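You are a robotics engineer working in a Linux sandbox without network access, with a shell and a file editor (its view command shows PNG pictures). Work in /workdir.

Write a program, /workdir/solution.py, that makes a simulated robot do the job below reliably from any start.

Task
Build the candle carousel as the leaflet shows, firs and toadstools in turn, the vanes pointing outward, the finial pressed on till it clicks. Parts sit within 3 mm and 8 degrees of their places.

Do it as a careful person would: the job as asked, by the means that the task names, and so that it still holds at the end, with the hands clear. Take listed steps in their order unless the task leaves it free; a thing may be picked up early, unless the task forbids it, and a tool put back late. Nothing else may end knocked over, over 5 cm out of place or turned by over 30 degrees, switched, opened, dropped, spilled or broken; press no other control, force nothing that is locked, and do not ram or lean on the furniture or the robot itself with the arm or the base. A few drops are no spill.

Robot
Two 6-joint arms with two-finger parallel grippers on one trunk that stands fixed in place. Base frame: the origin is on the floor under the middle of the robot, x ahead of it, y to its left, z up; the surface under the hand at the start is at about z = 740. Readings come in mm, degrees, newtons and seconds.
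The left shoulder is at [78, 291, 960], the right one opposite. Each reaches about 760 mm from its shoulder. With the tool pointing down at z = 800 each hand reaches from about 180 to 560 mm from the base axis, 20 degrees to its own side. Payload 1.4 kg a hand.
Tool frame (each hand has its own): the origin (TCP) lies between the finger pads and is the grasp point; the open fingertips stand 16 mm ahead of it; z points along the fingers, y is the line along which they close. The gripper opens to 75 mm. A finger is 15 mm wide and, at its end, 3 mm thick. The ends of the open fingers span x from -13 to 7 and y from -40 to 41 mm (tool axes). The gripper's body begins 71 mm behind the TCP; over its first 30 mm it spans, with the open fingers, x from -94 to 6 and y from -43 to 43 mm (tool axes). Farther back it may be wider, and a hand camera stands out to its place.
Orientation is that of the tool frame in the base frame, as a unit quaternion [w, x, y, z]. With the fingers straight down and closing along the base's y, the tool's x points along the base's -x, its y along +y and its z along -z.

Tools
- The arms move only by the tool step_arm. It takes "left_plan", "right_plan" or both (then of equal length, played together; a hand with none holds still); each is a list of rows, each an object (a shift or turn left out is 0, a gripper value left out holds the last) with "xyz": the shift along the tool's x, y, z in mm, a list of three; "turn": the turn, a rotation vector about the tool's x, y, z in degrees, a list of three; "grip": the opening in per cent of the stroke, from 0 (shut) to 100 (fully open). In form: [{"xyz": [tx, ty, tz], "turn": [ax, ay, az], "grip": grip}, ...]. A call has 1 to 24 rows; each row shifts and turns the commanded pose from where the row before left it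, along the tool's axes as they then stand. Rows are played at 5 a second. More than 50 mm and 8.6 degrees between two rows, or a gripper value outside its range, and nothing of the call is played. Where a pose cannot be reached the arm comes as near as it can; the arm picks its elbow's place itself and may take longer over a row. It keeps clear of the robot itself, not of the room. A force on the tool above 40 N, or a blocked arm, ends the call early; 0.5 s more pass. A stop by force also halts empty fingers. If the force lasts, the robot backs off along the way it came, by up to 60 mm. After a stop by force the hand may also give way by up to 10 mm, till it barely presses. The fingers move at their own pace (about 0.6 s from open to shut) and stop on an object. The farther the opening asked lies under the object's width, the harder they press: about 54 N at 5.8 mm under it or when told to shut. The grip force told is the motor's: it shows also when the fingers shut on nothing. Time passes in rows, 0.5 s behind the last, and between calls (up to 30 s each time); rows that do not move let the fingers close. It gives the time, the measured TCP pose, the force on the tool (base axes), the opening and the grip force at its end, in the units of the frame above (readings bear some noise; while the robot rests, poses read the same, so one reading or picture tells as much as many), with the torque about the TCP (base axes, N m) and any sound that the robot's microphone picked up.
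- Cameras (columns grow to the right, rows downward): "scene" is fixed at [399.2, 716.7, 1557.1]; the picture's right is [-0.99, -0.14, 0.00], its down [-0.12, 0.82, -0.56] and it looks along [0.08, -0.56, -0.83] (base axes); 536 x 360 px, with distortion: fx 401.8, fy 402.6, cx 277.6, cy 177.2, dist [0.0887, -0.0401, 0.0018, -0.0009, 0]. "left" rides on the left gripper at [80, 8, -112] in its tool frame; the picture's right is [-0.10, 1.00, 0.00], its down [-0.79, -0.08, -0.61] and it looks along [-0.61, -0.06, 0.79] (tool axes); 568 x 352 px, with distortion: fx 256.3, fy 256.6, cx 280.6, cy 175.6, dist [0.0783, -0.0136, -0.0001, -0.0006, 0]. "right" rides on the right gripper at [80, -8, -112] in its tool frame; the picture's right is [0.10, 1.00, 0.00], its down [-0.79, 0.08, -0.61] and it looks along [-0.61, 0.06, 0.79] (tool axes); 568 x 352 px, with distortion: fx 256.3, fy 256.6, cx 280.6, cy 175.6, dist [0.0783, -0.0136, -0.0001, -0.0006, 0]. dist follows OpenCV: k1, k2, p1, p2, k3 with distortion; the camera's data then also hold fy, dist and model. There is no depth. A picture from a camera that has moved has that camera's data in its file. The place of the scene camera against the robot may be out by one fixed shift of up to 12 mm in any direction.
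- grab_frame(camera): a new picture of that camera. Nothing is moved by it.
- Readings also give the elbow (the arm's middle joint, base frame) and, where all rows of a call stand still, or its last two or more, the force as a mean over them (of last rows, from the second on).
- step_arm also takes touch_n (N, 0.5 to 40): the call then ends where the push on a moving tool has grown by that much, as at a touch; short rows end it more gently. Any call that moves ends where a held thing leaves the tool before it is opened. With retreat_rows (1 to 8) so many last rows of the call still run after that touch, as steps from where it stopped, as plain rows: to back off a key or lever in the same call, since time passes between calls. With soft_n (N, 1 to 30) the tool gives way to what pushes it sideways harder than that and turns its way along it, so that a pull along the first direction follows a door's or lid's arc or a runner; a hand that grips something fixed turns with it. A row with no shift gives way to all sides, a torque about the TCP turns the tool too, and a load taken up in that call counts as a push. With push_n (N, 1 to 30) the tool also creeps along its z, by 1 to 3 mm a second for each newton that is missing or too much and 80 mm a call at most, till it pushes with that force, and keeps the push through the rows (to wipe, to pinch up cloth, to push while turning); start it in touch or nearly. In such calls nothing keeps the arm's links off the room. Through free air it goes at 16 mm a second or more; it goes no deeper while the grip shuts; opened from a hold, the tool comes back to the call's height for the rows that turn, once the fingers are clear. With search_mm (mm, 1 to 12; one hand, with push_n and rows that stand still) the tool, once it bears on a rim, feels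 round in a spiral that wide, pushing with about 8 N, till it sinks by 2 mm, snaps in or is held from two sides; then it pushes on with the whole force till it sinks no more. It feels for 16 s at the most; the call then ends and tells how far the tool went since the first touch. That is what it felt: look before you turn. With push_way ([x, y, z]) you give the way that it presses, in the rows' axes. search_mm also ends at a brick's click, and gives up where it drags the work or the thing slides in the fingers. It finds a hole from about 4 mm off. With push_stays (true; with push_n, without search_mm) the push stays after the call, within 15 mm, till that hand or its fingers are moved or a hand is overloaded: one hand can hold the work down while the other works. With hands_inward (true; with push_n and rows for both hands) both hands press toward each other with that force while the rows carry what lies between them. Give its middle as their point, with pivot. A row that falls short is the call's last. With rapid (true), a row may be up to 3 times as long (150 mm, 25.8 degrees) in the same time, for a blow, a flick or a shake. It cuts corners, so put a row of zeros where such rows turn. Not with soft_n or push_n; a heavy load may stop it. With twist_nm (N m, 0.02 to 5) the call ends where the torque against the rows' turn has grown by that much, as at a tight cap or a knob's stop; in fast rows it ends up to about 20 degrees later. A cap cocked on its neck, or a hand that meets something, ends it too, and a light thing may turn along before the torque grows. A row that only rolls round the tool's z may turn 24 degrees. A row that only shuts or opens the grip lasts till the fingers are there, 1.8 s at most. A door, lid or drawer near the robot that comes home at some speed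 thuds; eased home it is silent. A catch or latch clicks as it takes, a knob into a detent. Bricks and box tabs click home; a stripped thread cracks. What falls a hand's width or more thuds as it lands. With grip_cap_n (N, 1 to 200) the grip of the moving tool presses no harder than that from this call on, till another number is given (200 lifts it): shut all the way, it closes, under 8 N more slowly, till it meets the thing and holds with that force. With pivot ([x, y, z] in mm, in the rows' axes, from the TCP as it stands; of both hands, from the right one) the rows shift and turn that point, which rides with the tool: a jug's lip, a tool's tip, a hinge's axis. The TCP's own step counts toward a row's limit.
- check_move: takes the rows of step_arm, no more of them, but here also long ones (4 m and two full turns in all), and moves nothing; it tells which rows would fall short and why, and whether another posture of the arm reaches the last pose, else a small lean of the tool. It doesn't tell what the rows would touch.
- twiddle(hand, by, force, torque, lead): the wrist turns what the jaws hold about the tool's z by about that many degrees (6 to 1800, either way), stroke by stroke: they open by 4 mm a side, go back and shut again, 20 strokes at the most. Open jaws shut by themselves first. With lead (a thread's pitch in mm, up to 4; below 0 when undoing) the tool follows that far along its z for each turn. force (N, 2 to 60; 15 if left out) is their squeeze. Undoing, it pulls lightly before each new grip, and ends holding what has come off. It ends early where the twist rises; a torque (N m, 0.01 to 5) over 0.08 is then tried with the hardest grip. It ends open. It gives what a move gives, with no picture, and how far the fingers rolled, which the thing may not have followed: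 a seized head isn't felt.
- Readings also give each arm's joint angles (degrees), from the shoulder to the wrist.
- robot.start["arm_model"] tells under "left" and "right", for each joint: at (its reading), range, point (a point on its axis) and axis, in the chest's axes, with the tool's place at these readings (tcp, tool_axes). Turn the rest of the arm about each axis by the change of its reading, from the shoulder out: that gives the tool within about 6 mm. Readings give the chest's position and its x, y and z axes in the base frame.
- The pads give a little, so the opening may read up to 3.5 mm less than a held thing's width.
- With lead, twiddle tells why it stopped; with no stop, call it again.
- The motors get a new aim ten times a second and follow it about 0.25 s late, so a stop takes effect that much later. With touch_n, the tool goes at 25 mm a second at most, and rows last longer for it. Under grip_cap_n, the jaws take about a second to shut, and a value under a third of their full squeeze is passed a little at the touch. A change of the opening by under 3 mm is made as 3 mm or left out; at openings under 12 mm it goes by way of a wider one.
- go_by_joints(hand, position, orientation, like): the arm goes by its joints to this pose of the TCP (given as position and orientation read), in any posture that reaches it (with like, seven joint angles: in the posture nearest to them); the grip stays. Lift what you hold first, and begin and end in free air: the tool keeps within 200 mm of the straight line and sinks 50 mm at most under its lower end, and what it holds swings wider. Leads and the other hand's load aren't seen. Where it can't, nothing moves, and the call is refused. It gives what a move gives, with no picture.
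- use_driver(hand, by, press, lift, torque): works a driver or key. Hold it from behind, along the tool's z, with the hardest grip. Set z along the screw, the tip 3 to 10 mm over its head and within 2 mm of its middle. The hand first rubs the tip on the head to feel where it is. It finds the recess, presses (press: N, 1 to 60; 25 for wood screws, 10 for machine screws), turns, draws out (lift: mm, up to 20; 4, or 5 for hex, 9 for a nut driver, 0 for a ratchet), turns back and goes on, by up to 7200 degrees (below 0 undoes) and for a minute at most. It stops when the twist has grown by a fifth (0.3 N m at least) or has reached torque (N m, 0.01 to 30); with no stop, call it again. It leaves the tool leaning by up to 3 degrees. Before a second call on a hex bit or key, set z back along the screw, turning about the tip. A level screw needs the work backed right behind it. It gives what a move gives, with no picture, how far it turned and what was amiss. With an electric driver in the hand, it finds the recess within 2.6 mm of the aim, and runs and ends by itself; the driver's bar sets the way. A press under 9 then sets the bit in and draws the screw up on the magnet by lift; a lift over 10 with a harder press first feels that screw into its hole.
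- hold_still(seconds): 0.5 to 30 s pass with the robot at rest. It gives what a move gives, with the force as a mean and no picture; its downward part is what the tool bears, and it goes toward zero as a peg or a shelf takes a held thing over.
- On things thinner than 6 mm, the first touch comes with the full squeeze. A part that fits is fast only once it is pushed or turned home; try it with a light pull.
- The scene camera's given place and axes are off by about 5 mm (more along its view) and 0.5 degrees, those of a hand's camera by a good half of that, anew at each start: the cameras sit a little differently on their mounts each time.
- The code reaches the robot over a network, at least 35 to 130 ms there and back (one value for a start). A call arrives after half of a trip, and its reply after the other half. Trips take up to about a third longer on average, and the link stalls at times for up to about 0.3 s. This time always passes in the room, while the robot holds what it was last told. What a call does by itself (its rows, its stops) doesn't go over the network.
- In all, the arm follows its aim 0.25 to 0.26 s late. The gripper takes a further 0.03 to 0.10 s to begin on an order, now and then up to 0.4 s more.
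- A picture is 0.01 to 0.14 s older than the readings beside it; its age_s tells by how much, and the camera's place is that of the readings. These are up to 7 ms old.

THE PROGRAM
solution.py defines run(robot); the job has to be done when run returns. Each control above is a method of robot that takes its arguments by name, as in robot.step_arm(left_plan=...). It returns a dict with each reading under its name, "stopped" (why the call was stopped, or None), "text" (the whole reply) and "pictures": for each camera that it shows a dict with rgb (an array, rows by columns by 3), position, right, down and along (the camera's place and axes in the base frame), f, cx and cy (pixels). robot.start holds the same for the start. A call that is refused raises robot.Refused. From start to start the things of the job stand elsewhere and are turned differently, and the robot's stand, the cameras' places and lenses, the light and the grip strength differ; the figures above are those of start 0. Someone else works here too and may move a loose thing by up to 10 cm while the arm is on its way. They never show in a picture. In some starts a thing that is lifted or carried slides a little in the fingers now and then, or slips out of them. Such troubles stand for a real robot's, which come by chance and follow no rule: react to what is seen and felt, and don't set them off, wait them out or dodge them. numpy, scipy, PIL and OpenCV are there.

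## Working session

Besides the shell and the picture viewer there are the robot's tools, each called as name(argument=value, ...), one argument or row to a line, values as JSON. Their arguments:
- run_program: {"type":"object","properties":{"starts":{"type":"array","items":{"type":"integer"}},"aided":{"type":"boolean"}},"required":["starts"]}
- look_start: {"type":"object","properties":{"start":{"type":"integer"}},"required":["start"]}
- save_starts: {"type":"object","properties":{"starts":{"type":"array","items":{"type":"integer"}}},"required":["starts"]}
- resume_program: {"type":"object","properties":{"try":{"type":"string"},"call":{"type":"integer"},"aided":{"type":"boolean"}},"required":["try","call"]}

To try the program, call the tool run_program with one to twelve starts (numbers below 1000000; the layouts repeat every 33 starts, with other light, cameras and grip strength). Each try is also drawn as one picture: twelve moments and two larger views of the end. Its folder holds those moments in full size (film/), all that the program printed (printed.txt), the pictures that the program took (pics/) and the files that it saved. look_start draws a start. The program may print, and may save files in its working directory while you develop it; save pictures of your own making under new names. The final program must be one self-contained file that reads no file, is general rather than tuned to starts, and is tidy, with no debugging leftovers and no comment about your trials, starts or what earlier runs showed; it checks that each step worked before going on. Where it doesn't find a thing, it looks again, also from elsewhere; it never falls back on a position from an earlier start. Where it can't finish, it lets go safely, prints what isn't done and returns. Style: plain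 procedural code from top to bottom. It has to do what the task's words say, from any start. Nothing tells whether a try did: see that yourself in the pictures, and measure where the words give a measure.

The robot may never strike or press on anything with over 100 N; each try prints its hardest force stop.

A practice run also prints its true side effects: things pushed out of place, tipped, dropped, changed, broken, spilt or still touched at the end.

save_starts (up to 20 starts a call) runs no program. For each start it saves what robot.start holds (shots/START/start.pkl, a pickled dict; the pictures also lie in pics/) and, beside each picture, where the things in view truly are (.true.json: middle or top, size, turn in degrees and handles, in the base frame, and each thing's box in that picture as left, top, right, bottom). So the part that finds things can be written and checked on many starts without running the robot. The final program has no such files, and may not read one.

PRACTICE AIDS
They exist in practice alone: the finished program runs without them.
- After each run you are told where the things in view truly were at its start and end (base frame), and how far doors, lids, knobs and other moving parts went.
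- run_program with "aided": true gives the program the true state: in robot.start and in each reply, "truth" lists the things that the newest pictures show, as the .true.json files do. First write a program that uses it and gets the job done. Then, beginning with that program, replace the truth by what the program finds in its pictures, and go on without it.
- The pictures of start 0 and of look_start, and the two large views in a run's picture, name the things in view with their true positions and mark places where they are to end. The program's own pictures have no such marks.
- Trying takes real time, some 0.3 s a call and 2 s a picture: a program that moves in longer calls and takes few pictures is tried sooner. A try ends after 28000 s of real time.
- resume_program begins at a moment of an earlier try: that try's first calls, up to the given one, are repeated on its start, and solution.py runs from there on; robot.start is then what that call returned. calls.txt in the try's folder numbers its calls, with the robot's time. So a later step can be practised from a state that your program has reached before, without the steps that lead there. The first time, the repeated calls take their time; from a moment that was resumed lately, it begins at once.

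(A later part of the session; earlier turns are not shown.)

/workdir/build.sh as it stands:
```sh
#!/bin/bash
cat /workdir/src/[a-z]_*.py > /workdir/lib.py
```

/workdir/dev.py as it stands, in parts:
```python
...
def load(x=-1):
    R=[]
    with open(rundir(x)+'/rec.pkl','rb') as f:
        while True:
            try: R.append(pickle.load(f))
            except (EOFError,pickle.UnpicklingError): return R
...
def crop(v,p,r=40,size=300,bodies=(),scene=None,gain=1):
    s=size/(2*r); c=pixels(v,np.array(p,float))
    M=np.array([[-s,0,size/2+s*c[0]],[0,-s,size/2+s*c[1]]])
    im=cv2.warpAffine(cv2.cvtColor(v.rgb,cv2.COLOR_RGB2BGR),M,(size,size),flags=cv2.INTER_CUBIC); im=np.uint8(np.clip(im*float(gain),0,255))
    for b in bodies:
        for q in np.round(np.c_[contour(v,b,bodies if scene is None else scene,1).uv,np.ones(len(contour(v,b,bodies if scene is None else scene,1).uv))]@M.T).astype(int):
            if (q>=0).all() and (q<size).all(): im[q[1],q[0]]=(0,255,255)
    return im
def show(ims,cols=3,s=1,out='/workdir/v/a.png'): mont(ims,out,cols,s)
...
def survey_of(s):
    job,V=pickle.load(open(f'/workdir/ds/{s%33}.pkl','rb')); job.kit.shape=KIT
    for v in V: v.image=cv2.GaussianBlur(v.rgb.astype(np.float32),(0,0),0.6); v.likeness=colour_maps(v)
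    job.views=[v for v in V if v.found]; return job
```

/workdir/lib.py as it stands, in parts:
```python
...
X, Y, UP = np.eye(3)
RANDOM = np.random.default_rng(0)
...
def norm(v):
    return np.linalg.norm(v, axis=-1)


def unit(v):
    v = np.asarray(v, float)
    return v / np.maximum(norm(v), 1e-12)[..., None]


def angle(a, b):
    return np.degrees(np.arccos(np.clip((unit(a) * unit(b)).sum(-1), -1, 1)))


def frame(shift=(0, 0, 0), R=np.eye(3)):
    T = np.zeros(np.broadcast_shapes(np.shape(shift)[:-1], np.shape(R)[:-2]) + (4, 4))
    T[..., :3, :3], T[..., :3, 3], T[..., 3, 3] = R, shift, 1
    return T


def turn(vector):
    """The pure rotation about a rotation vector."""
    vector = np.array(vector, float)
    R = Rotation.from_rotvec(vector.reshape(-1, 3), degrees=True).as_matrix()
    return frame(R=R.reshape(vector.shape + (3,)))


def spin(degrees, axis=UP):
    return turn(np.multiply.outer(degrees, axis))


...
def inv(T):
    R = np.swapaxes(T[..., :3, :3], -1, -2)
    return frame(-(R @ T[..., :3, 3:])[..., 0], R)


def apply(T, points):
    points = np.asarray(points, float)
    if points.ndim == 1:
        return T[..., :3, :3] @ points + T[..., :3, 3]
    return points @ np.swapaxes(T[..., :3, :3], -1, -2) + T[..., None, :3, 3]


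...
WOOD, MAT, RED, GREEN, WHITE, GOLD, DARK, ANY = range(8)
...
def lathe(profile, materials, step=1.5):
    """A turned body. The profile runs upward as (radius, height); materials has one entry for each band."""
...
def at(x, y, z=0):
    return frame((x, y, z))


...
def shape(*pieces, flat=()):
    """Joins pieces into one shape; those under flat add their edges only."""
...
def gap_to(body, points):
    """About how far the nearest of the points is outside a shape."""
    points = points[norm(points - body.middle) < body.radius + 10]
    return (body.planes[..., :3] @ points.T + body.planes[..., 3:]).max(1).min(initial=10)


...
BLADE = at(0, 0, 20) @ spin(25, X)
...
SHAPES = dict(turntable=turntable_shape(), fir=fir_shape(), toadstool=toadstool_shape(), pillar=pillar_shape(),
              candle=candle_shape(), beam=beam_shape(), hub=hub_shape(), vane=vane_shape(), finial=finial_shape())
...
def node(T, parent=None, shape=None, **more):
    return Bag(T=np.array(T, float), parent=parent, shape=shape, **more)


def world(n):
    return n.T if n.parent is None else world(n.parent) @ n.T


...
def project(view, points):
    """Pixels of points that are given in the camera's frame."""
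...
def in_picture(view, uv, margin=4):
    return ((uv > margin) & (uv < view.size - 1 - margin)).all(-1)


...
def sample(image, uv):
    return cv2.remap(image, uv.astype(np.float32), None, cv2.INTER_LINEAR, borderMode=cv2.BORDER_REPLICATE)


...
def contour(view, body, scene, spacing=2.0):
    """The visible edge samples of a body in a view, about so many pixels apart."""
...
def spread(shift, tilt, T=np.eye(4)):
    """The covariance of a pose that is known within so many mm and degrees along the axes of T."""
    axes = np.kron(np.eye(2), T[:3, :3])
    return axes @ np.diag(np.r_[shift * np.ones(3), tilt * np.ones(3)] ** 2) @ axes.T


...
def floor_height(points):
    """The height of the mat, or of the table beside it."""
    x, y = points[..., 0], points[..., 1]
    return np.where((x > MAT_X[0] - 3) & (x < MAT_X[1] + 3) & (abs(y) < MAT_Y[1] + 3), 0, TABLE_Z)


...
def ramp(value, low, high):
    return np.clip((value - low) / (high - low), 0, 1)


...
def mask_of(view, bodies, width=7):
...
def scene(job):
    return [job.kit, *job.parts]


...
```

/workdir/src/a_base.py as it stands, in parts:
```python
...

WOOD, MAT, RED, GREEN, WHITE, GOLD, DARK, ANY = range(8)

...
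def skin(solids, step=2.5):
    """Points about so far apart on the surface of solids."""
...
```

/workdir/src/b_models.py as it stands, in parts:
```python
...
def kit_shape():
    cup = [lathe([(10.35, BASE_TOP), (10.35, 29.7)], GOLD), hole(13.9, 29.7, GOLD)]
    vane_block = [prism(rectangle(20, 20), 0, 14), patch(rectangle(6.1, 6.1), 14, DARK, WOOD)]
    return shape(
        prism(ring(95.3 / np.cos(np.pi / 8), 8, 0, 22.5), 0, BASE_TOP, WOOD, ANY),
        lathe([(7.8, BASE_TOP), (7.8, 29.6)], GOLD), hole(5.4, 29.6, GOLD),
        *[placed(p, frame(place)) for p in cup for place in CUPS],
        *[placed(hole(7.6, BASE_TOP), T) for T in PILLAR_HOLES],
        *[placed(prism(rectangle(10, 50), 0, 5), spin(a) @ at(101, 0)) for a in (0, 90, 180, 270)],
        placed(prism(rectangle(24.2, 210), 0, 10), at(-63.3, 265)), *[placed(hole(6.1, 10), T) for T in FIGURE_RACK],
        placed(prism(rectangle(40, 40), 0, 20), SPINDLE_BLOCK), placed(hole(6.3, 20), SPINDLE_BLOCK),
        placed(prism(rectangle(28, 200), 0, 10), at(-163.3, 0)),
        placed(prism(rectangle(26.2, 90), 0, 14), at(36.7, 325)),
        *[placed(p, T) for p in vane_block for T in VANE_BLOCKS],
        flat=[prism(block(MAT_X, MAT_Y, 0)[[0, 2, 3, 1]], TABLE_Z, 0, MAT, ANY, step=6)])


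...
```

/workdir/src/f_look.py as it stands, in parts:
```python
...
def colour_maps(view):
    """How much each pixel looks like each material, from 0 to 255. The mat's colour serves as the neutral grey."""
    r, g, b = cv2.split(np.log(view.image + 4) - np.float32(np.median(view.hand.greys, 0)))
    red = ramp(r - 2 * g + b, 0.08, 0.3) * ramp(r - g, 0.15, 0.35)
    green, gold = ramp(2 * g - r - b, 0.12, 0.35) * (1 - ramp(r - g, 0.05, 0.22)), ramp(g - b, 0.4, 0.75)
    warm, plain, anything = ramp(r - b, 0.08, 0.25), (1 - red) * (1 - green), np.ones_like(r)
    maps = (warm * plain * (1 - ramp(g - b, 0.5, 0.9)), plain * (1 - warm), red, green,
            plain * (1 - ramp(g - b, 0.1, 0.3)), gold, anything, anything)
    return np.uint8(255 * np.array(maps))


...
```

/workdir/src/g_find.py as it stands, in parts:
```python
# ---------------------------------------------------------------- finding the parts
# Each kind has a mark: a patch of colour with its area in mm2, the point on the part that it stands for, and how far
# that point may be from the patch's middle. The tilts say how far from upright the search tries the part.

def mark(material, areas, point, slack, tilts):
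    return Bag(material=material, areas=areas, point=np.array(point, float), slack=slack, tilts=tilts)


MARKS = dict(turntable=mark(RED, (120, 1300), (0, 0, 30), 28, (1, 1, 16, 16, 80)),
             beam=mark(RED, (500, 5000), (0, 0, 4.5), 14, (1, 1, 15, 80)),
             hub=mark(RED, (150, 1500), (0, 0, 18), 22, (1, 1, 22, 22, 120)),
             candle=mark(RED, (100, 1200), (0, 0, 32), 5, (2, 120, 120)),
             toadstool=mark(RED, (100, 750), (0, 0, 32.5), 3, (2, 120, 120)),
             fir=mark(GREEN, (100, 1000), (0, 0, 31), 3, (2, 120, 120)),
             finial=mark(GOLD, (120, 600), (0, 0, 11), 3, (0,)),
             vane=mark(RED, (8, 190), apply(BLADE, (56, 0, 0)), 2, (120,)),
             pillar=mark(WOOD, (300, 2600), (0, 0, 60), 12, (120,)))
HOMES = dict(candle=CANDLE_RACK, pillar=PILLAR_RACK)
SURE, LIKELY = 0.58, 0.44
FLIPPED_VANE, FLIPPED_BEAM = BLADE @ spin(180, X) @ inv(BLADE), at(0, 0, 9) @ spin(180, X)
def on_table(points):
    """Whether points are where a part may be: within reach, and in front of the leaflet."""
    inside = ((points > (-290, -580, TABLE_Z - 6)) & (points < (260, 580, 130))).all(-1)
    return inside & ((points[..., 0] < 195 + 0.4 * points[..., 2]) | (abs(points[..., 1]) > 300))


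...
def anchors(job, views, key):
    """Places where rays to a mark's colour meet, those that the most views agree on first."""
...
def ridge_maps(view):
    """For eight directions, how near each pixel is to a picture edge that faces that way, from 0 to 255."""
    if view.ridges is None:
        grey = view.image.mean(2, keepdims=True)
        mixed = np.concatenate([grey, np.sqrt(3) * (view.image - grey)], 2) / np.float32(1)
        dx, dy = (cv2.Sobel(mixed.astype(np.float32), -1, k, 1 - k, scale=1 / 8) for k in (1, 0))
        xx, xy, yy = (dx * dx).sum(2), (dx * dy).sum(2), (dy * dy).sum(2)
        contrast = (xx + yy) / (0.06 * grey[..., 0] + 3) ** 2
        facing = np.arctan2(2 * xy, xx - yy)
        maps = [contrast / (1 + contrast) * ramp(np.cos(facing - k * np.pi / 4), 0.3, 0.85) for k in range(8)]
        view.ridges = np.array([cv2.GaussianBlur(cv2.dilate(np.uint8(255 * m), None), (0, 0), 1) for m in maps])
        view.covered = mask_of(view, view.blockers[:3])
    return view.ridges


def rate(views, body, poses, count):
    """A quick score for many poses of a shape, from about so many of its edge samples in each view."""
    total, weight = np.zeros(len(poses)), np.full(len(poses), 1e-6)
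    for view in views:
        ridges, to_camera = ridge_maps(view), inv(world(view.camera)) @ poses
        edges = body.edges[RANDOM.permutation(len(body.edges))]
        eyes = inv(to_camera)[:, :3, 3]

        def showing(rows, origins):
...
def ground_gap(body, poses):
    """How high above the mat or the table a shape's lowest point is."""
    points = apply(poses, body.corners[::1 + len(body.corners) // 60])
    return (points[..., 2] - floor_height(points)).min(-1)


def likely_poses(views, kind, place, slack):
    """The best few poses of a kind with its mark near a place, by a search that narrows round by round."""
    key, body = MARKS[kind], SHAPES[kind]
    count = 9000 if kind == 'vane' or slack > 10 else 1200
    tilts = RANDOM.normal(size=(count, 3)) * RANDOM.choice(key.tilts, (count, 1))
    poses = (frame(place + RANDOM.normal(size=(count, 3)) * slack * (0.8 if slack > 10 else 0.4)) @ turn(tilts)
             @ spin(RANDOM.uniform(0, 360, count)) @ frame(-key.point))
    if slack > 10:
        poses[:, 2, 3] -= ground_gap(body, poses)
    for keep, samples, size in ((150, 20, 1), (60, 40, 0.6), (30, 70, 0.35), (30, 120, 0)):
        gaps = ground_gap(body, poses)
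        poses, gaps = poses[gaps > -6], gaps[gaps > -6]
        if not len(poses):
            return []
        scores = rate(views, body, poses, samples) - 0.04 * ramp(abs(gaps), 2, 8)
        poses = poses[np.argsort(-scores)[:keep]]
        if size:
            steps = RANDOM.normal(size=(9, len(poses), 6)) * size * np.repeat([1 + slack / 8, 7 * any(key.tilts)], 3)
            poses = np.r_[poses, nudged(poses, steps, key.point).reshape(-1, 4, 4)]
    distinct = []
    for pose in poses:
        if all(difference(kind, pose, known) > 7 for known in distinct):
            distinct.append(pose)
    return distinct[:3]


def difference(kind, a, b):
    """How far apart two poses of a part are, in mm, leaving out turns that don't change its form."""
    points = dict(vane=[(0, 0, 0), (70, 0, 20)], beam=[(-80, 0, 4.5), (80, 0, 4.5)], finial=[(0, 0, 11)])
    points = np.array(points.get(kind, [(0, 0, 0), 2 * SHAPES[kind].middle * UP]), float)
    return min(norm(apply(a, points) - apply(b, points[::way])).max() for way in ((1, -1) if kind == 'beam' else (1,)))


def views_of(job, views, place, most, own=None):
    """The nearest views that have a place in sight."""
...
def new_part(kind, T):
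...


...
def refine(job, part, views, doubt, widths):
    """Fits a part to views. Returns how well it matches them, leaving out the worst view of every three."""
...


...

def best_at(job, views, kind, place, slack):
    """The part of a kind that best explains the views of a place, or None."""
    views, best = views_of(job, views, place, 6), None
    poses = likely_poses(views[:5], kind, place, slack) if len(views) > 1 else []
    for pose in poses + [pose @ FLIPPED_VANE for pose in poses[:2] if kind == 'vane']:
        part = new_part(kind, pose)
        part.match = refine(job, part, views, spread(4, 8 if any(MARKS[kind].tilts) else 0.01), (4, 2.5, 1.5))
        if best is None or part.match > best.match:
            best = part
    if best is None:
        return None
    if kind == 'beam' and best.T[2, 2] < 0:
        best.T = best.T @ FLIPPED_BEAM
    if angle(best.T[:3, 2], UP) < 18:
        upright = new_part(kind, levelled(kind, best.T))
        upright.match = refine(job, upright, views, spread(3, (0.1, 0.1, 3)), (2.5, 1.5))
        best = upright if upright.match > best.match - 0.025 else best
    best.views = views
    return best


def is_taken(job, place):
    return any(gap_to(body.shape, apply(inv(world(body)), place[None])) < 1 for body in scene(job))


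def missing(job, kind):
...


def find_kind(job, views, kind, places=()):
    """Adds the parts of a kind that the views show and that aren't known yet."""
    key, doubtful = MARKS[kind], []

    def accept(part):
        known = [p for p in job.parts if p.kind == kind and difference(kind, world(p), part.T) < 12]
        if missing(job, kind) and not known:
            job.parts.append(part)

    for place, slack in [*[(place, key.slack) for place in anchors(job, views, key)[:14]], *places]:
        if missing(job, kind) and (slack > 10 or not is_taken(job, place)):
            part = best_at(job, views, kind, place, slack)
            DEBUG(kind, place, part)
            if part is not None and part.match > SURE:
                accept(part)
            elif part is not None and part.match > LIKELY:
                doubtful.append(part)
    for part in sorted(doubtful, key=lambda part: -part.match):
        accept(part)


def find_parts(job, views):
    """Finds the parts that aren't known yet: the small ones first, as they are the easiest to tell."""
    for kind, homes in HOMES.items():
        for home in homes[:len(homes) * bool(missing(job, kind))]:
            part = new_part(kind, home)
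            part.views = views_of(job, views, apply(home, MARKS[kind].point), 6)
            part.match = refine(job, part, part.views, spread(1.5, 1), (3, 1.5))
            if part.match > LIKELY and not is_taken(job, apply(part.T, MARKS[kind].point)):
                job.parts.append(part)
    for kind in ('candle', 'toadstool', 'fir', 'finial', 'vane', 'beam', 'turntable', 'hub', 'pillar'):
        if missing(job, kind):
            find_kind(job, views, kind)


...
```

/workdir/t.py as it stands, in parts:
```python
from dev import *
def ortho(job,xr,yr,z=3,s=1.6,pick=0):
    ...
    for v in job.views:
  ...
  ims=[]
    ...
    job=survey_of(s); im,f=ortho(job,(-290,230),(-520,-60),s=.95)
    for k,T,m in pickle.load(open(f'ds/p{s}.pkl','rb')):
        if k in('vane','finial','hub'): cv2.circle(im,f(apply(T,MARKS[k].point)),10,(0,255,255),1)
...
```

View /workdir/v/a.png

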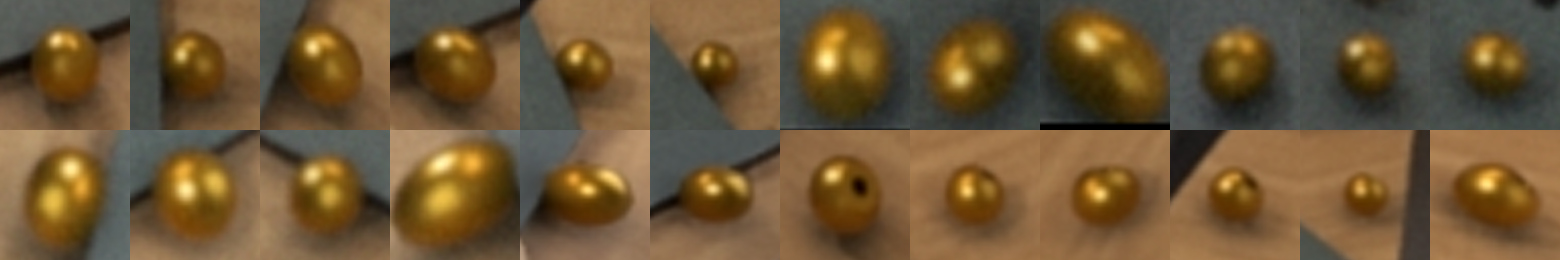

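```bash
cd /workdir; export OMP_NUM_THREADS=1 OPENBLAS_NUM_THREADS=1; cat > t2.py <<'E'
from t import *
ims=[]
for s in (19,2,7,16,32,12,26,31):
    job=survey_of(s); im,f=ortho(job,(-260,200),(40,480),s=.9)
    cv2.putText(im,str(s),(5,20),0,.7,(255,255,255),2); ims.append(im)
show(ims,4)
E
python3 t2.py
```

```text
(no output)
```

View /workdir/v/a.png

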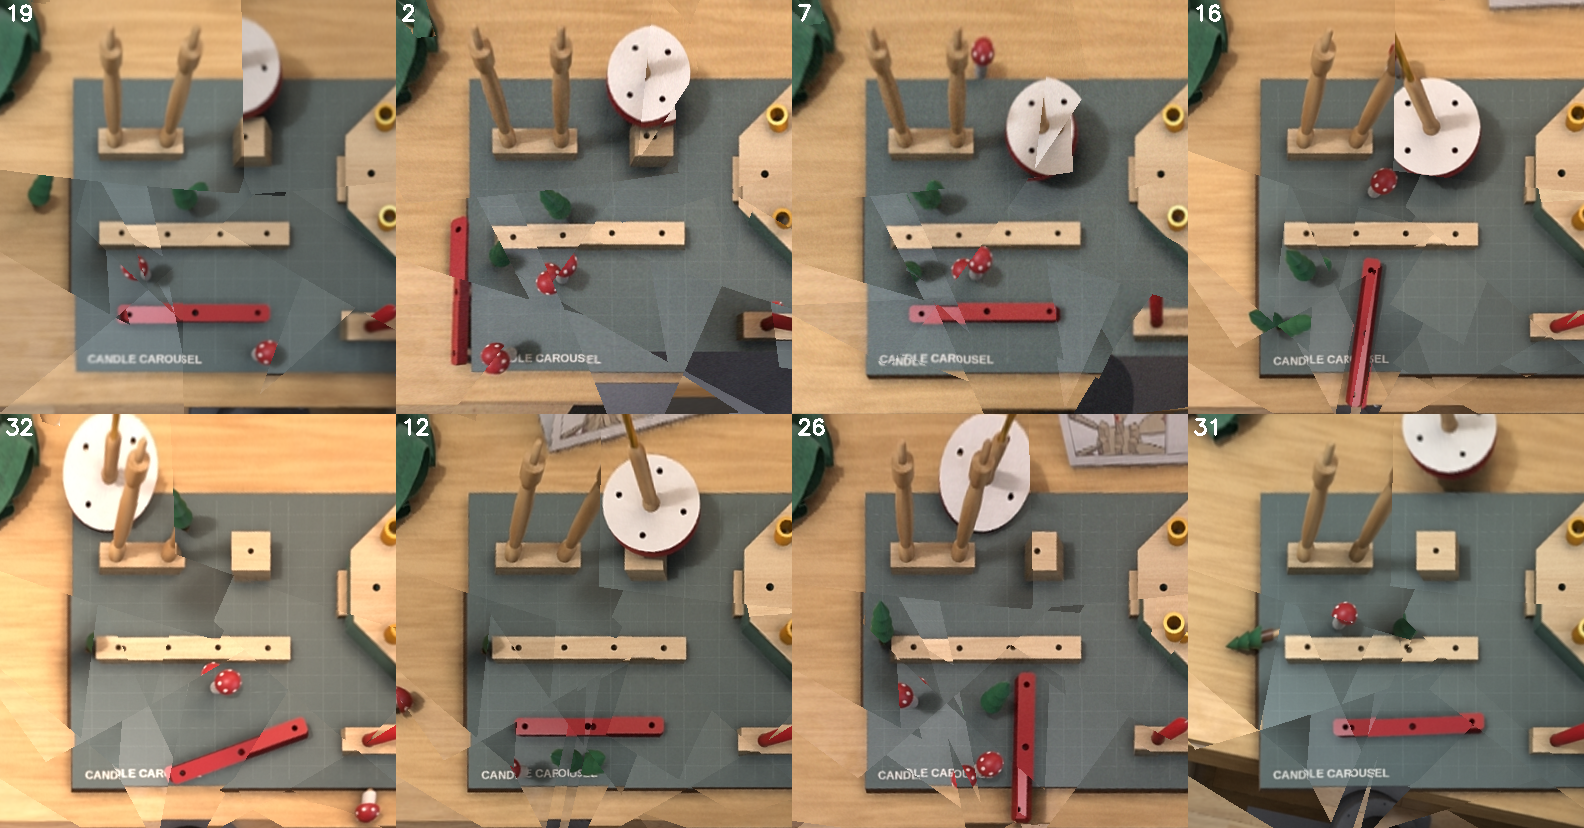

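```bash
cd /workdir; export OMP_NUM_THREADS=1 OPENBLAS_NUM_THREADS=1; python3 - <<'E'
import re
s=open('src/g_find.py').read()
a=s.index('# Each kind has a mark'); b=s.index('HOMES =')
s=s[:a]+'''# Each kind has a mark: a patch of colour with its area in mm2, the point on the part that it stands for, and how far
# that point may be from the patch's middle. The rests are the part's own directions that are up as it stands or lies.

def mark(material, areas, point, slack, *rests):
    return Bag(material=material, areas=areas, point=np.array(point, float), slack=slack, rests=unit([UP, *rests]))


MARKS = dict(turntable=mark(RED, (120, 1300), (0, 0, 30), 28, UP, (5, 0, 9), (5, 0, 9), (9, 0, -4)),
             beam=mark(RED, (500, 5000), (0, 0, 4.5), 24, UP, UP, (0, 5, 8), Y),
             hub=mark(RED, (150, 1500), (0, 0, 18), 22, UP, (5, 0, 9), (5, 0, 9), (6, 0, -8)),
             candle=mark(RED, (100, 1200), (0, 0, 32), 5, X),
             toadstool=mark(RED, (100, 750), (0, 0, 32.5), 3, (4, 0, 1), (1, 0, -1)),
             fir=mark(GREEN, (100, 1000), (0, 0, 31), 3, (5, 0, -1), (3, 0, 1)),
             finial=mark(GOLD, (120, 600), (0, 0, 11), 3),
             vane=mark(RED, (8, 190), apply(BLADE, (56, 0, 0)), 2, (8, -95, 31), (8, -95, 31), (15, -99, 0),
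                       (-7, -45, 89), (-25, -60, 76), (-10, 41, -91), (8, 94, -33), (15, 99, 0)),
             pillar=mark(WOOD, (300, 2600), (0, 0, 60), 12, X))
'''+s[b:]
a=s.index('def likely_poses'); b=s.index('    for keep, samples, size')
s=s[:a]+'''def likely_poses(views, kind, place, slack):
    """The best few poses of a kind near a place, by a search that narrows round by round.

    The place is that of the part's mark or, with more slack than the mark's, of its middle.
    """
    key, body = MARKS[kind], SHAPES[kind]
    count = 20000 if slack > key.slack and kind == 'vane' else 6000 if kind == 'vane' or slack > 10 else 1200
    ups = key.rests[RANDOM.integers(len(key.rests), size=count)]
    wobble = RANDOM.normal(size=(count, 3)) * RANDOM.choice([1, 1, 8, 8, 25], (count, 1)) * (kind != 'finial')
    poses = (frame(place + RANDOM.normal(size=(count, 3)) * slack * (0.6 if slack > 10 else 0.4))
             @ spin(RANDOM.uniform(0, 360, count)) @ turn(wobble) @ turn(unit(np.cross(ups, UP)) * angle(ups, UP)[:, None])
             @ frame(-(body.middle if slack > key.slack else key.point)))
    if slack > 10:
        poses[:, 2, 3] -= ground_gap(body, poses)
'''+s[b:]
s=s.replace("7 * any(key.tilts)]","6 * (kind != 'finial')]").replace("spread(4, 8 if any(MARKS[kind].tilts) else 0.01)","spread(4, 0.01 if kind == 'finial' else 8)")
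s=s.replace("best = upright if upright.match > best.match - 0.025 else best","best = upright if upright.match > best.match - (0.07 if kind == 'beam' else 0.025) else best")
a=s.index('def is_taken')
s=s[:a]+'''def leftovers(job, views, cell=5):
    """The places where the views show edges that no known thing explains, the plainest first."""
    xs, ys = np.arange(-280, 240, cell), np.arange(-520, 521, cell)
    points = np.dstack([*np.meshgrid(xs, ys), np.zeros((len(ys), len(xs)))])
    points[..., 2] = floor_height(points) + 12
    total, weight = np.zeros(points.shape[:2]), np.full(points.shape[:2], 1.5)
    for view in views:
        free = ~mask_of(view, view.blockers + scene(job))
        edges = np.float32(ramp(ridge_maps(view).max(0), 60, 200)) * free
        for u, v in contour(view, job.kit, [], 1).uv:
            cv2.circle(edges, (round(u), round(v)), 6, 0, -1)
        seen = apply(inv(world(view.camera)), points)
        uv = project(view, seen)
        trust = sample(np.float32(free), uv) * in_picture(view, uv) * (seen[..., 2] > 30) * (norm(seen) < 600)
        total, weight = total + trust * sample(edges, uv), weight + trust
    score, places = cv2.GaussianBlur(total / weight * on_table(points), (0, 0), 2), []
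    while len(places) < 14 and score.max() > 0.08:
        places.append(points.reshape(-1, 3)[score.argmax()])
        score[norm(points - places[-1]) < 40] = 0
    return places


'''+s[a:]
a=s.index('def find_kind')
s=s[:a]+'''def find_kind(job, views, kind, places, slack):
    """Adds the parts of a kind that the views show near the places and that aren't known yet."""
    doubtful = []

    def accept(part):
        middle = apply(part.T, part.shape.middle)
        known = [p for p in job.parts if p.kind == kind and norm(apply(world(p), p.shape.middle) - middle) < 14]
        if missing(job, kind) and not known:
            job.parts.append(part)

    for place in places:
        if missing(job, kind) and (slack > 10 or not is_taken(job, place)):
            part = best_at(job, views, kind, place, slack)
            DEBUG(kind, place, part)
            if part is not None and part.match > SURE:
                accept(part)
            elif part is not None and part.match > LIKELY:
                doubtful.append(part)
    return [lambda part=part: accept(part) for part in sorted(doubtful, key=lambda part: -part.match)]


def find_parts(job, views):
    """Finds the parts that aren't known yet: in their racks, by their marks, and last by any edges left over."""
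    for kind, homes in HOMES.items():
        for home in homes[:len(homes) * bool(missing(job, kind))]:
            part = new_part(kind, home)
            part.views = views_of(job, views, apply(home, MARKS[kind].point), 6)
            part.match = refine(job, part, part.views, spread(1.5, 1), (3, 1.5))
            if part.match > LIKELY and not is_taken(job, apply(part.T, MARKS[kind].point)):
                job.parts.append(part)
    doubtful = []
    for by_mark in (True, False):
        for kind in ('candle', 'toadstool', 'fir', 'finial', 'vane', 'turntable', 'hub', 'beam', 'pillar'):
            if missing(job, kind):
                places = anchors(job, views, MARKS[kind])[:14] if by_mark else leftovers(job, views)
                doubtful += search_places(job, views, kind, places, MARKS[kind].slack if by_mark else 30 + 20 * (kind == 'turntable'))
    for part in sorted(doubtful, key=lambda part: -part.match):
        accept(job, part)


DEBUG = lambda *a: None
'''
a=s.index('def find_kind'); b=s.index('def find_parts')
s=s[:a]+'''def accept(job, part):
    """Adds a part that was found, unless all of its kind are known or its place is taken."""
    points = apply(part.T, part.shape.middles)
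    if missing(job, part.kind) and all(gap_to(p.shape, apply(inv(world(p)), points)) > -0.5 for p in job.parts):
        middle = apply(part.T, part.shape.middle)
        if all(p.kind != part.kind or norm(apply(world(p), p.shape.middle) - middle) > 12 for p in job.parts):
            job.parts.append(part)


def search_places(job, views, kind, places, slack):
    """Adds the parts of a kind that the views plainly show near the places. Returns those that they may show."""
    doubtful = []
    for place in places:
        if missing(job, kind) and (slack > 10 or not is_taken(job, place)):
            part = best_at(job, views, kind, place, slack)
            DEBUG(kind, place, part)
            if part is not None and part.match > SURE:
                accept(job, part)
            elif part is not None and part.match > LIKELY:
                doubtful.append(part)
    return doubtful


'''+s[b:]
open('src/g_find.py','w').write(s)
E
./build.sh; cat > t2.py <<'E'
from t import *
job=survey_of(19); c=np.array([-153.3,-190,6]); V=views_of(job,job.views,c,6)
pin=node(at(-153.3,-190),shape=shape(lathe([(2.7,0),(2.7,12)],WOOD)))
show([crop(v,c,14,200,[pin]) for v in V],6)
E
python3 t2.py; (python3 td.py 0 2 7 8 9 11 12 13 14 15 16 > /tmp/a.txt 2>&1 &  python3 td.py 18 19 21 22 23 25 27 29 30 31 32 > /tmp/b.txt 2>&1; wait); cat /tmp/a.txt /tmp/b.txt
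```

```text
0: 23s tries 37 missing [] low fir0.54 false [(0.56, 'vane')]
2: 9s tries 19 missing [] [beam [-123.  411.    0.] d[40.2 -1.  -0.3] tilt 27/33] low  false [(0.28, 'toadstool')]
7: 35s tries 49 missing [] low  false [(0.55, 'vane')]
8: 31s tries 40 missing [] [vane [ 108. -143.    2.] d[-104.9  -57.6   11.8] tilt 0/44] low vane0.53 false [(0.51, 'vane')]
9: 27s tries 35 missing [] [vane [  61. -221.   10.] d[  8.  -99.4   3.7] tilt 0/71] low vane0.55 false [(0.51, 'vane')]
11: 8s tries 14 missing [] low  false []
12: 10s tries 18 missing [] low  false [(0.33, 'vane')]
13: 22s tries 38 missing [] [beam [-148.  265.    4.] d[0.4 0.2 0.6] tilt 7/0] low fir0.54 false [(0.54, 'vane')]
14: 17s tries 26 missing [] [vane [   6. -217.   10.] d[63.4 16.5  3.4] tilt 0/71] low  false [(0.54, 'vane')]
15: 26s tries 36 missing [] [vane [-230.  -43.    6.] d[ 233.2 -157.4    7.6] tilt 0/109] low  false [(0.53, 'vane')]
16: 29s tries 41 missing ['turntable'] low  false [(0.57, 'vane')]
18: 24s tries 29 missing [] [vane [ 125. -195.    1.] d[-121.8   -5.4   12.5] tilt 0/71] low vane0.54 false [(0.5, 'vane')]
19: 30s tries 45 missing [] [turntable [ 98. 207.  75.] d[-77.8 -74.9  -9.2] tilt 29/0] [beam [-148.  265.    4.] d[0.9 0.2 1.1] tilt 17/0] low  false [(0.66, 'vane')]
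21: 30s tries 42 missing [] low  false [(0.59, 'vane')]
22: 20s tries 30 missing [] low  false [(0.64, 'vane')]
23: 18s tries 26 missing [] low  false [(0.55, 'vane')]
25: 13s tries 20 missing [] [vane [ 132. -163.    1.] d[-62.5 -37.5  12.4] tilt 0/71] low  false [(0.47, 'vane')]
27: 30s tries 45 missing ['turntable'] [beam [-148.  265.    4.] d[0.9 0.1 0.2] tilt 8/0] low  false [(0.56, 'vane')]
29: 25s tries 32 missing [] [vane [ 120. -202.    6.] d[-116.8    1.5    7.5] tilt 0/82] low  false [(0.55, 'vane')]
30: 25s tries 30 missing [] low  false [(0.54, 'vane')]
31: 16s tries 22 missing [] low  false [(0.45, 'vane')]
32: 38s tries 52 missing ['turntable'] low vane0.55 vane0.55 false [(0.7, 'vane')]
```

View /workdir/v/a.png

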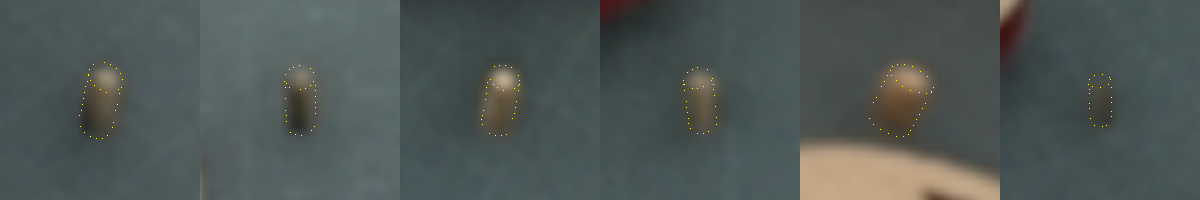

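```bash
cd /workdir; export OMP_NUM_THREADS=1 OPENBLAS_NUM_THREADS=1; sed -i 's|        placed(prism(rectangle(28, 200), 0, 10), at(-163.3, 0)),|        placed(prism(rectangle(28, 200), 0, 10), at(-163.3, 0)), placed(lathe([(2.5, 0), (2.5, 12)], WOOD), at(-153.3, -190)),|' src/b_models.py; ./build.sh; cat > t2.py <<'E'
from t import *
ims=[]
for s in (8,9,14,18,25,29,32,27):
    job=survey_of(s); im,f=ortho(job,(-290,260),(-520,520),s=.62)
    for k,T,m in pickle.load(open(f'ds/p{s}.pkl','rb')):
        if k in('vane','turntable'):
            cv2.polylines(im,[np.array([f(apply(T,p)) for p in ((0,0,0),(0,0,20),(75,0,20))])],False,(0,255,255),1); cv2.putText(im,f'{m:.2f}'[1:],f(apply(T,(0,0,0))),0,.4,(255,255,255),1)
    cv2.putText(im,str(s),(5,20),0,.7,(255,255,255),2); ims.append(im)
show(ims,2)
E
python3 t2.py
```

```text
(no output)
```

View /workdir/v/a.png

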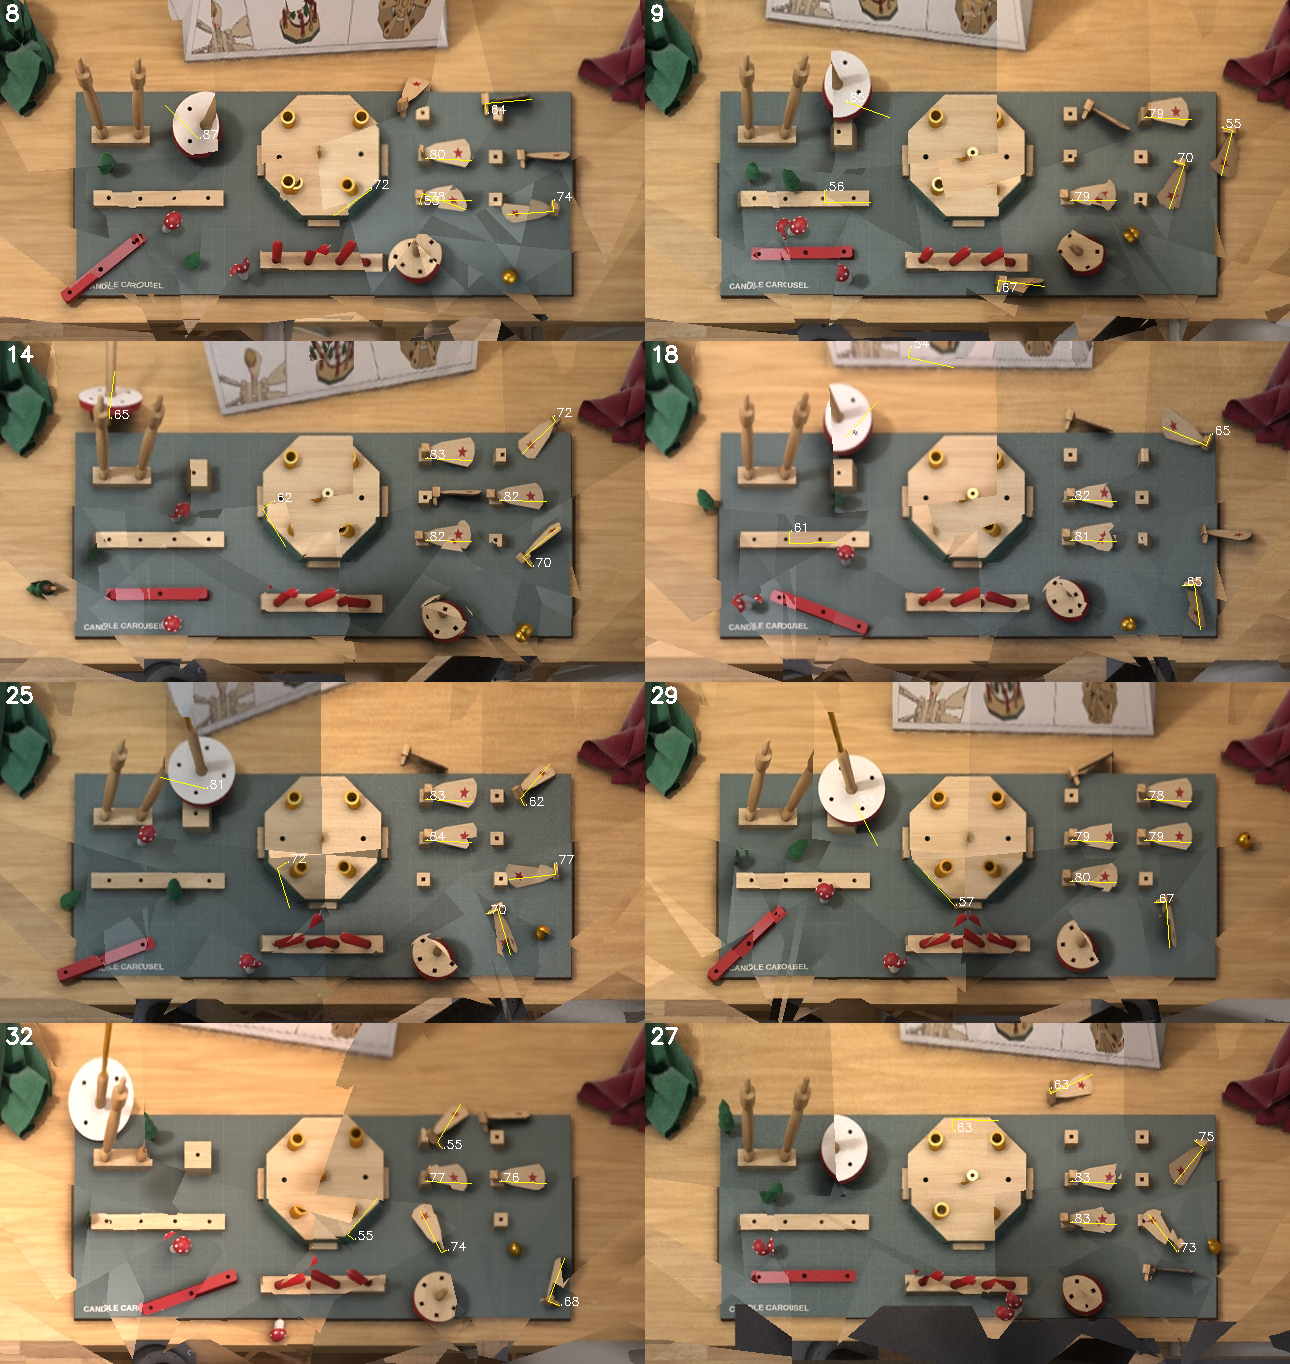

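```bash
cd /workdir; export OMP_NUM_THREADS=1 OPENBLAS_NUM_THREADS=1; python3 - <<'E'
def sub(f,a,b,n=1):
    s=open(f).read(); assert a in s,(f,a); open(f,'w').write(s.replace(a,b))
sub('src/a_base.py','WOOD, MAT, RED, GREEN, WHITE, GOLD, DARK, ANY = range(8)','WOOD, MAT, RED, GREEN, WHITE, GOLD, DARK, ANY, BRIGHT = range(9)')
sub('src/f_look.py','''gold, anything, anything)''','''gold, anything, anything,
            plain * (1 - ramp(r - b, 0.2, 0.35)) * ramp(g - np.median(g[g > 3.5]), 0, 0.2))''')
sub('src/g_find.py',"mark(RED, (120, 1300), (0, 0, 30), 28,","mark(BRIGHT, (1200, 8500), (0, 0, 33.8), 14,")
sub('src/g_find.py',"        view.covered = mask_of(view, view.blockers[:3])\n    return view.ridges\n",'''    return view.ridges


def explained(job, view):
    """The pixels of a view that show a gripper or an edge of a known thing."""
    mask = np.zeros(view.rgb.shape[:2], np.uint8)
    for body in scene(job):
        u, v = contour(view, body, [body], 1).uv.round().astype(int).T
        mask[v, u] = 1
    return (cv2.dilate(mask, np.ones((5, 5), np.uint8)) > 0) | mask_of(view, view.blockers)
''')
sub('src/g_find.py','''        edges = np.float32(ramp(ridge_maps(view).max(0), 60, 200)) * free
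        for u, v in contour(view, job.kit, [], 1).uv:
            cv2.circle(edges, (round(u), round(v)), 6, 0, -1)
''','''        edges = np.float32(ramp(ridge_maps(view).max(0), 60, 200)) * free * ~view.covered
''')
sub('src/g_find.py','''            if missing(job, kind):
                places =''','''            if missing(job, kind):
                for view in views:
                    view.covered = explained(job, view)
                places =''')
sub('src/g_find.py','''        if best is None or part.match > best.match:
            best = part
''','''        if (best is None or part.match > best.match) and is_possible(job, part):
            best = part
''')
sub('src/g_find.py','''def best_at(''','''def is_possible(job, part):
    """Whether a part is on the table, and inside other things by no more than its peg."""
    points = apply(part.T, part.shape.skin[::1 + len(part.shape.skin) // 200])
    inside = points[:, 2] < floor_height(points) - 2
    for body in scene(job):
        local, planes = apply(inv(world(body)), points), body.shape.planes
        inside |= (planes[..., :3] @ local.T + planes[..., 3:]).max(1).min(0) < 0.5
    return inside.mean() < (0.3 if part.kind in HOMES else 0.15) and on_table(apply(part.T, part.shape.middle))


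def best_at(''')
sub('src/g_find.py','''    """Adds a part that was found, unless all of its kind are known or its place is taken."""
    points = apply(part.T, part.shape.middles)
    if missing(job, part.kind) and all(gap_to(p.shape, apply(inv(world(p)), points)) > -0.5 for p in job.parts):
        middle = apply(part.T, part.shape.middle)
        if all(p.kind != part.kind or norm(apply(world(p), p.shape.middle) - middle) > 12 for p in job.parts):
            job.parts.append(part)
''','''    """Adds a part that was found, unless all of its kind are known or its place is taken."""
    taken = [p for p in job.parts if p.kind == part.kind and difference(p.kind, world(p), part.T) < 16]
    if missing(job, part.kind) and not taken and is_possible(job, part):
        job.parts.append(part)
''')
sub('src/g_find.py',"30 + 20 * (kind == 'turntable')","30")
E
./build.sh; (python3 td.py 0 2 7 8 9 11 12 13 14 15 16 > /tmp/a.txt 2>&1 &  python3 td.py 18 19 21 22 23 25 27 29 30 31 32 > /tmp/b.txt 2>&1; wait); cat /tmp/a.txt /tmp/b.txt
```

```text
0: 29s tries 39 missing [] low fir0.56 false [(0.27, 'vane')]
2: 11s tries 18 missing [] [toadstool [-190.  351.   20.] d[ 0.8 -4.9  1.3] tilt 21/0] [beam [-123.  411.    0.] d[26.3 -0.8 -0.3] tilt 29/33] low  false [(0.29, 'toadstool')]
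7: 28s tries 34 missing [] low  false [(0.3, 'vane')]
8: 30s tries 36 missing ['vane'] [vane [ 108. -143.    2.] d[-104.9  -57.6   11.8] tilt 0/44] low  false [(0.37, 'vane')]
9: 28s tries 34 missing [] [vane [  61. -221.   10.] d[  8.  -99.4   3.7] tilt 0/71] low vane0.55 vane0.53 false [(0.5, 'vane')]
11: 10s tries 14 missing [] low  false []
12: 12s tries 18 missing [] low  false [(0.33, 'vane')]
13: 39s tries 51 missing [] low fir0.55 false [(0.53, 'vane')]
14: 43s tries 55 missing ['turntable', 'vane'] [vane [   6. -217.   10.] d[63.4 16.5  3.4] tilt 0/71] low  false [(0.43, 'vane')]
15: 31s tries 37 missing [] [vane [-230.  -43.    6.] d[ 233.2 -157.4    7.6] tilt 0/109] low vane0.54 false [(0.45, 'vane')]
16: 29s tries 32 missing [] low  false [(0.53, 'vane')]
18: 27s tries 29 missing ['vane'] [vane [ 125. -195.    1.] d[-121.8   -5.4   12.5] tilt 0/71] low  false [(0.43, 'vane')]
19: 36s tries 47 missing [] [turntable [ 98. 207.  75.] d[-77.8 -74.9  -9.2] tilt 29/0] [beam [-148.  265.    4.] d[1.  0.1 1. ] tilt 18/0] low vane0.53 false [(0.47, 'vane')]
21: 36s tries 49 missing [] low  false [(0.41, 'vane')]
22: 32s tries 45 missing [] low  false [(0.36, 'vane')]
23: 29s tries 34 missing [] low  false [(0.53, 'vane')]
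25: 29s tries 32 missing ['vane'] [vane [ 132. -163.    1.] d[-62.5 -37.5  12.4] tilt 0/71] low  false [(0.35, 'vane')]
27: 30s tries 36 missing [] [beam [-148.  265.    4.] d[0.9 0.1 0.2] tilt 8/0] low vane0.51 false [(0.46, 'vane')]
29: 22s tries 27 missing [] low  false [(0.4, 'vane')]
30: 29s tries 30 missing [] low vane0.45 false [(0.27, 'vane')]
31: 36s tries 44 missing [] low vane0.46 false [(0.38, 'vane')]
32: 29s tries 33 missing ['vane'] low vane0.55 false [(0.4, 'vane')]
```

```bash
cd /workdir; export OMP_NUM_THREADS=1 OPENBLAS_NUM_THREADS=1; cat > t2.py <<'E'
from t import *
ims=[]
for s,c in ((14,(6,-217,10)),(18,(125,-195,1)),(25,(132,-163,1)),(8,(108,-143,2)),(9,(61,-221,10))):
    job=survey_of(s); c=np.array(c,float)
    job.parts=[new_part(k,T) for k,T,m in pickle.load(open(f'ds/p{s}.pkl','rb')) if m>.57 or k!='vane']
    for v in job.views: v.covered=explained(job,v)
    L=leftovers(job,job.views); d=[round(norm((l-c)[:2])) for l in L]; print(s,d)
    V=views_of(job,job.views,c,6)
    for sl in (11,11,30,30):
        t=time.time(); p=best_at(job,job.views,'vane',c,sl); print('  ',sl,p and (round(p.match,2),apply(p.T,p.shape.middle)-c,p.T[2,:3]),round(time.time()-t,1))
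        if sl==11: b=p
    ims+=[crop(v,c,45,200,[b] if b else []) for v in (V*3)[:6]]
show(ims,6)
E
python3 t2.py
```

```text
14 [350, 165, 352, 363, 138, 128, 127, 157, 149, 325, 497, 391, 181, 143]
   11 (np.float64(0.67), array([ 0.01,  0.28, -0.96]), array([ 0.07, -0.95,  0.3 ])) 1.1
   11 (np.float64(0.67), array([-0.18,  0.41, -0.71]), array([ 0.09, -0.95,  0.3 ])) 1.0
   30 (np.float64(0.67), array([-0.07,  0.29, -0.87]), array([ 0.08, -0.95,  0.3 ])) 1.0
   30 (np.float64(0.67), array([-0.04,  0.33, -0.92]), array([ 0.08, -0.95,  0.29])) 1.0
18 [258, 471, 383, 511, 260, 345, 451, 271, 229, 368, 83, 267, 474, 147]
   11 (np.float64(0.54), array([-0.31, -0.35, -1.94]), array([ 0.06, -0.96,  0.28])) 1.1
   11 (np.float64(0.53), array([-0.1 , -0.45, -2.09]), array([ 0.05, -0.96,  0.29])) 1.0
   30 (np.float64(0.55), array([ 0.16, -0.47, -2.09]), array([ 0.05, -0.96,  0.29])) 1.0
   30 (np.float64(0.54), array([-0.66, -0.18, -1.49]), array([ 0.07, -0.95,  0.29])) 1.0
25 [348, 243, 369, 254, 431, 129, 234, 207, 169, 473, 216, 248, 99, 90]
   11 (np.float64(0.56), array([ 0.04, -0.58, -0.87]), array([ 0.11, -0.93,  0.35])) 1.0
   11 (np.float64(0.56), array([ 0.22, -0.71, -0.87]), array([ 0.1 , -0.92,  0.39])) 1.0
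   30 (np.float64(0.57), array([ 0.33, -0.66, -1.06]), array([ 0.1 , -0.93,  0.35])) 1.1
   30 (np.float64(0.57), array([ 0.52, -0.73, -1.16]), array([ 0.1 , -0.92,  0.37])) 1.1
8 [204, 331, 250, 283, 91, 432, 304, 158, 229, 221, 316, 583, 231, 301]
   11 (np.float64(0.55), array([-2.32, -1.61, -2.08]), array([-0.33, -0.78,  0.53])) 1.2
   11 (np.float64(0.58), array([-2.63, -2.16, -2.16]), array([-0.33, -0.82,  0.48])) 1.1
   30 (np.float64(0.54), array([-2.26, -1.55, -1.9 ]), array([-0.33, -0.77,  0.54])) 1.1
   30 (np.float64(0.43), array([ 74.43, -31.88,  -5.32]), array([ 0.06, -0.89,  0.45])) 1.0
9 [368, 207, 375, 90, 93, 66, 137, 238, 200, 404, 467, 227, 111, 372]
   11 (np.float64(0.7), array([-0.41, -0.06, -0.38]), array([ 0.09, -0.95,  0.31])) 1.1
   11 (np.float64(0.7), array([-0.45, -0.13, -0.34]), array([ 0.09, -0.95,  0.31])) 1.0
   30 (np.float64(0.71), array([-0.41, -0.07, -0.39]), array([ 0.09, -0.95,  0.31])) 1.0
   30 (np.float64(0.7), array([-0.45, -0.11, -0.35]), array([ 0.09, -0.95,  0.31])) 1.0
```

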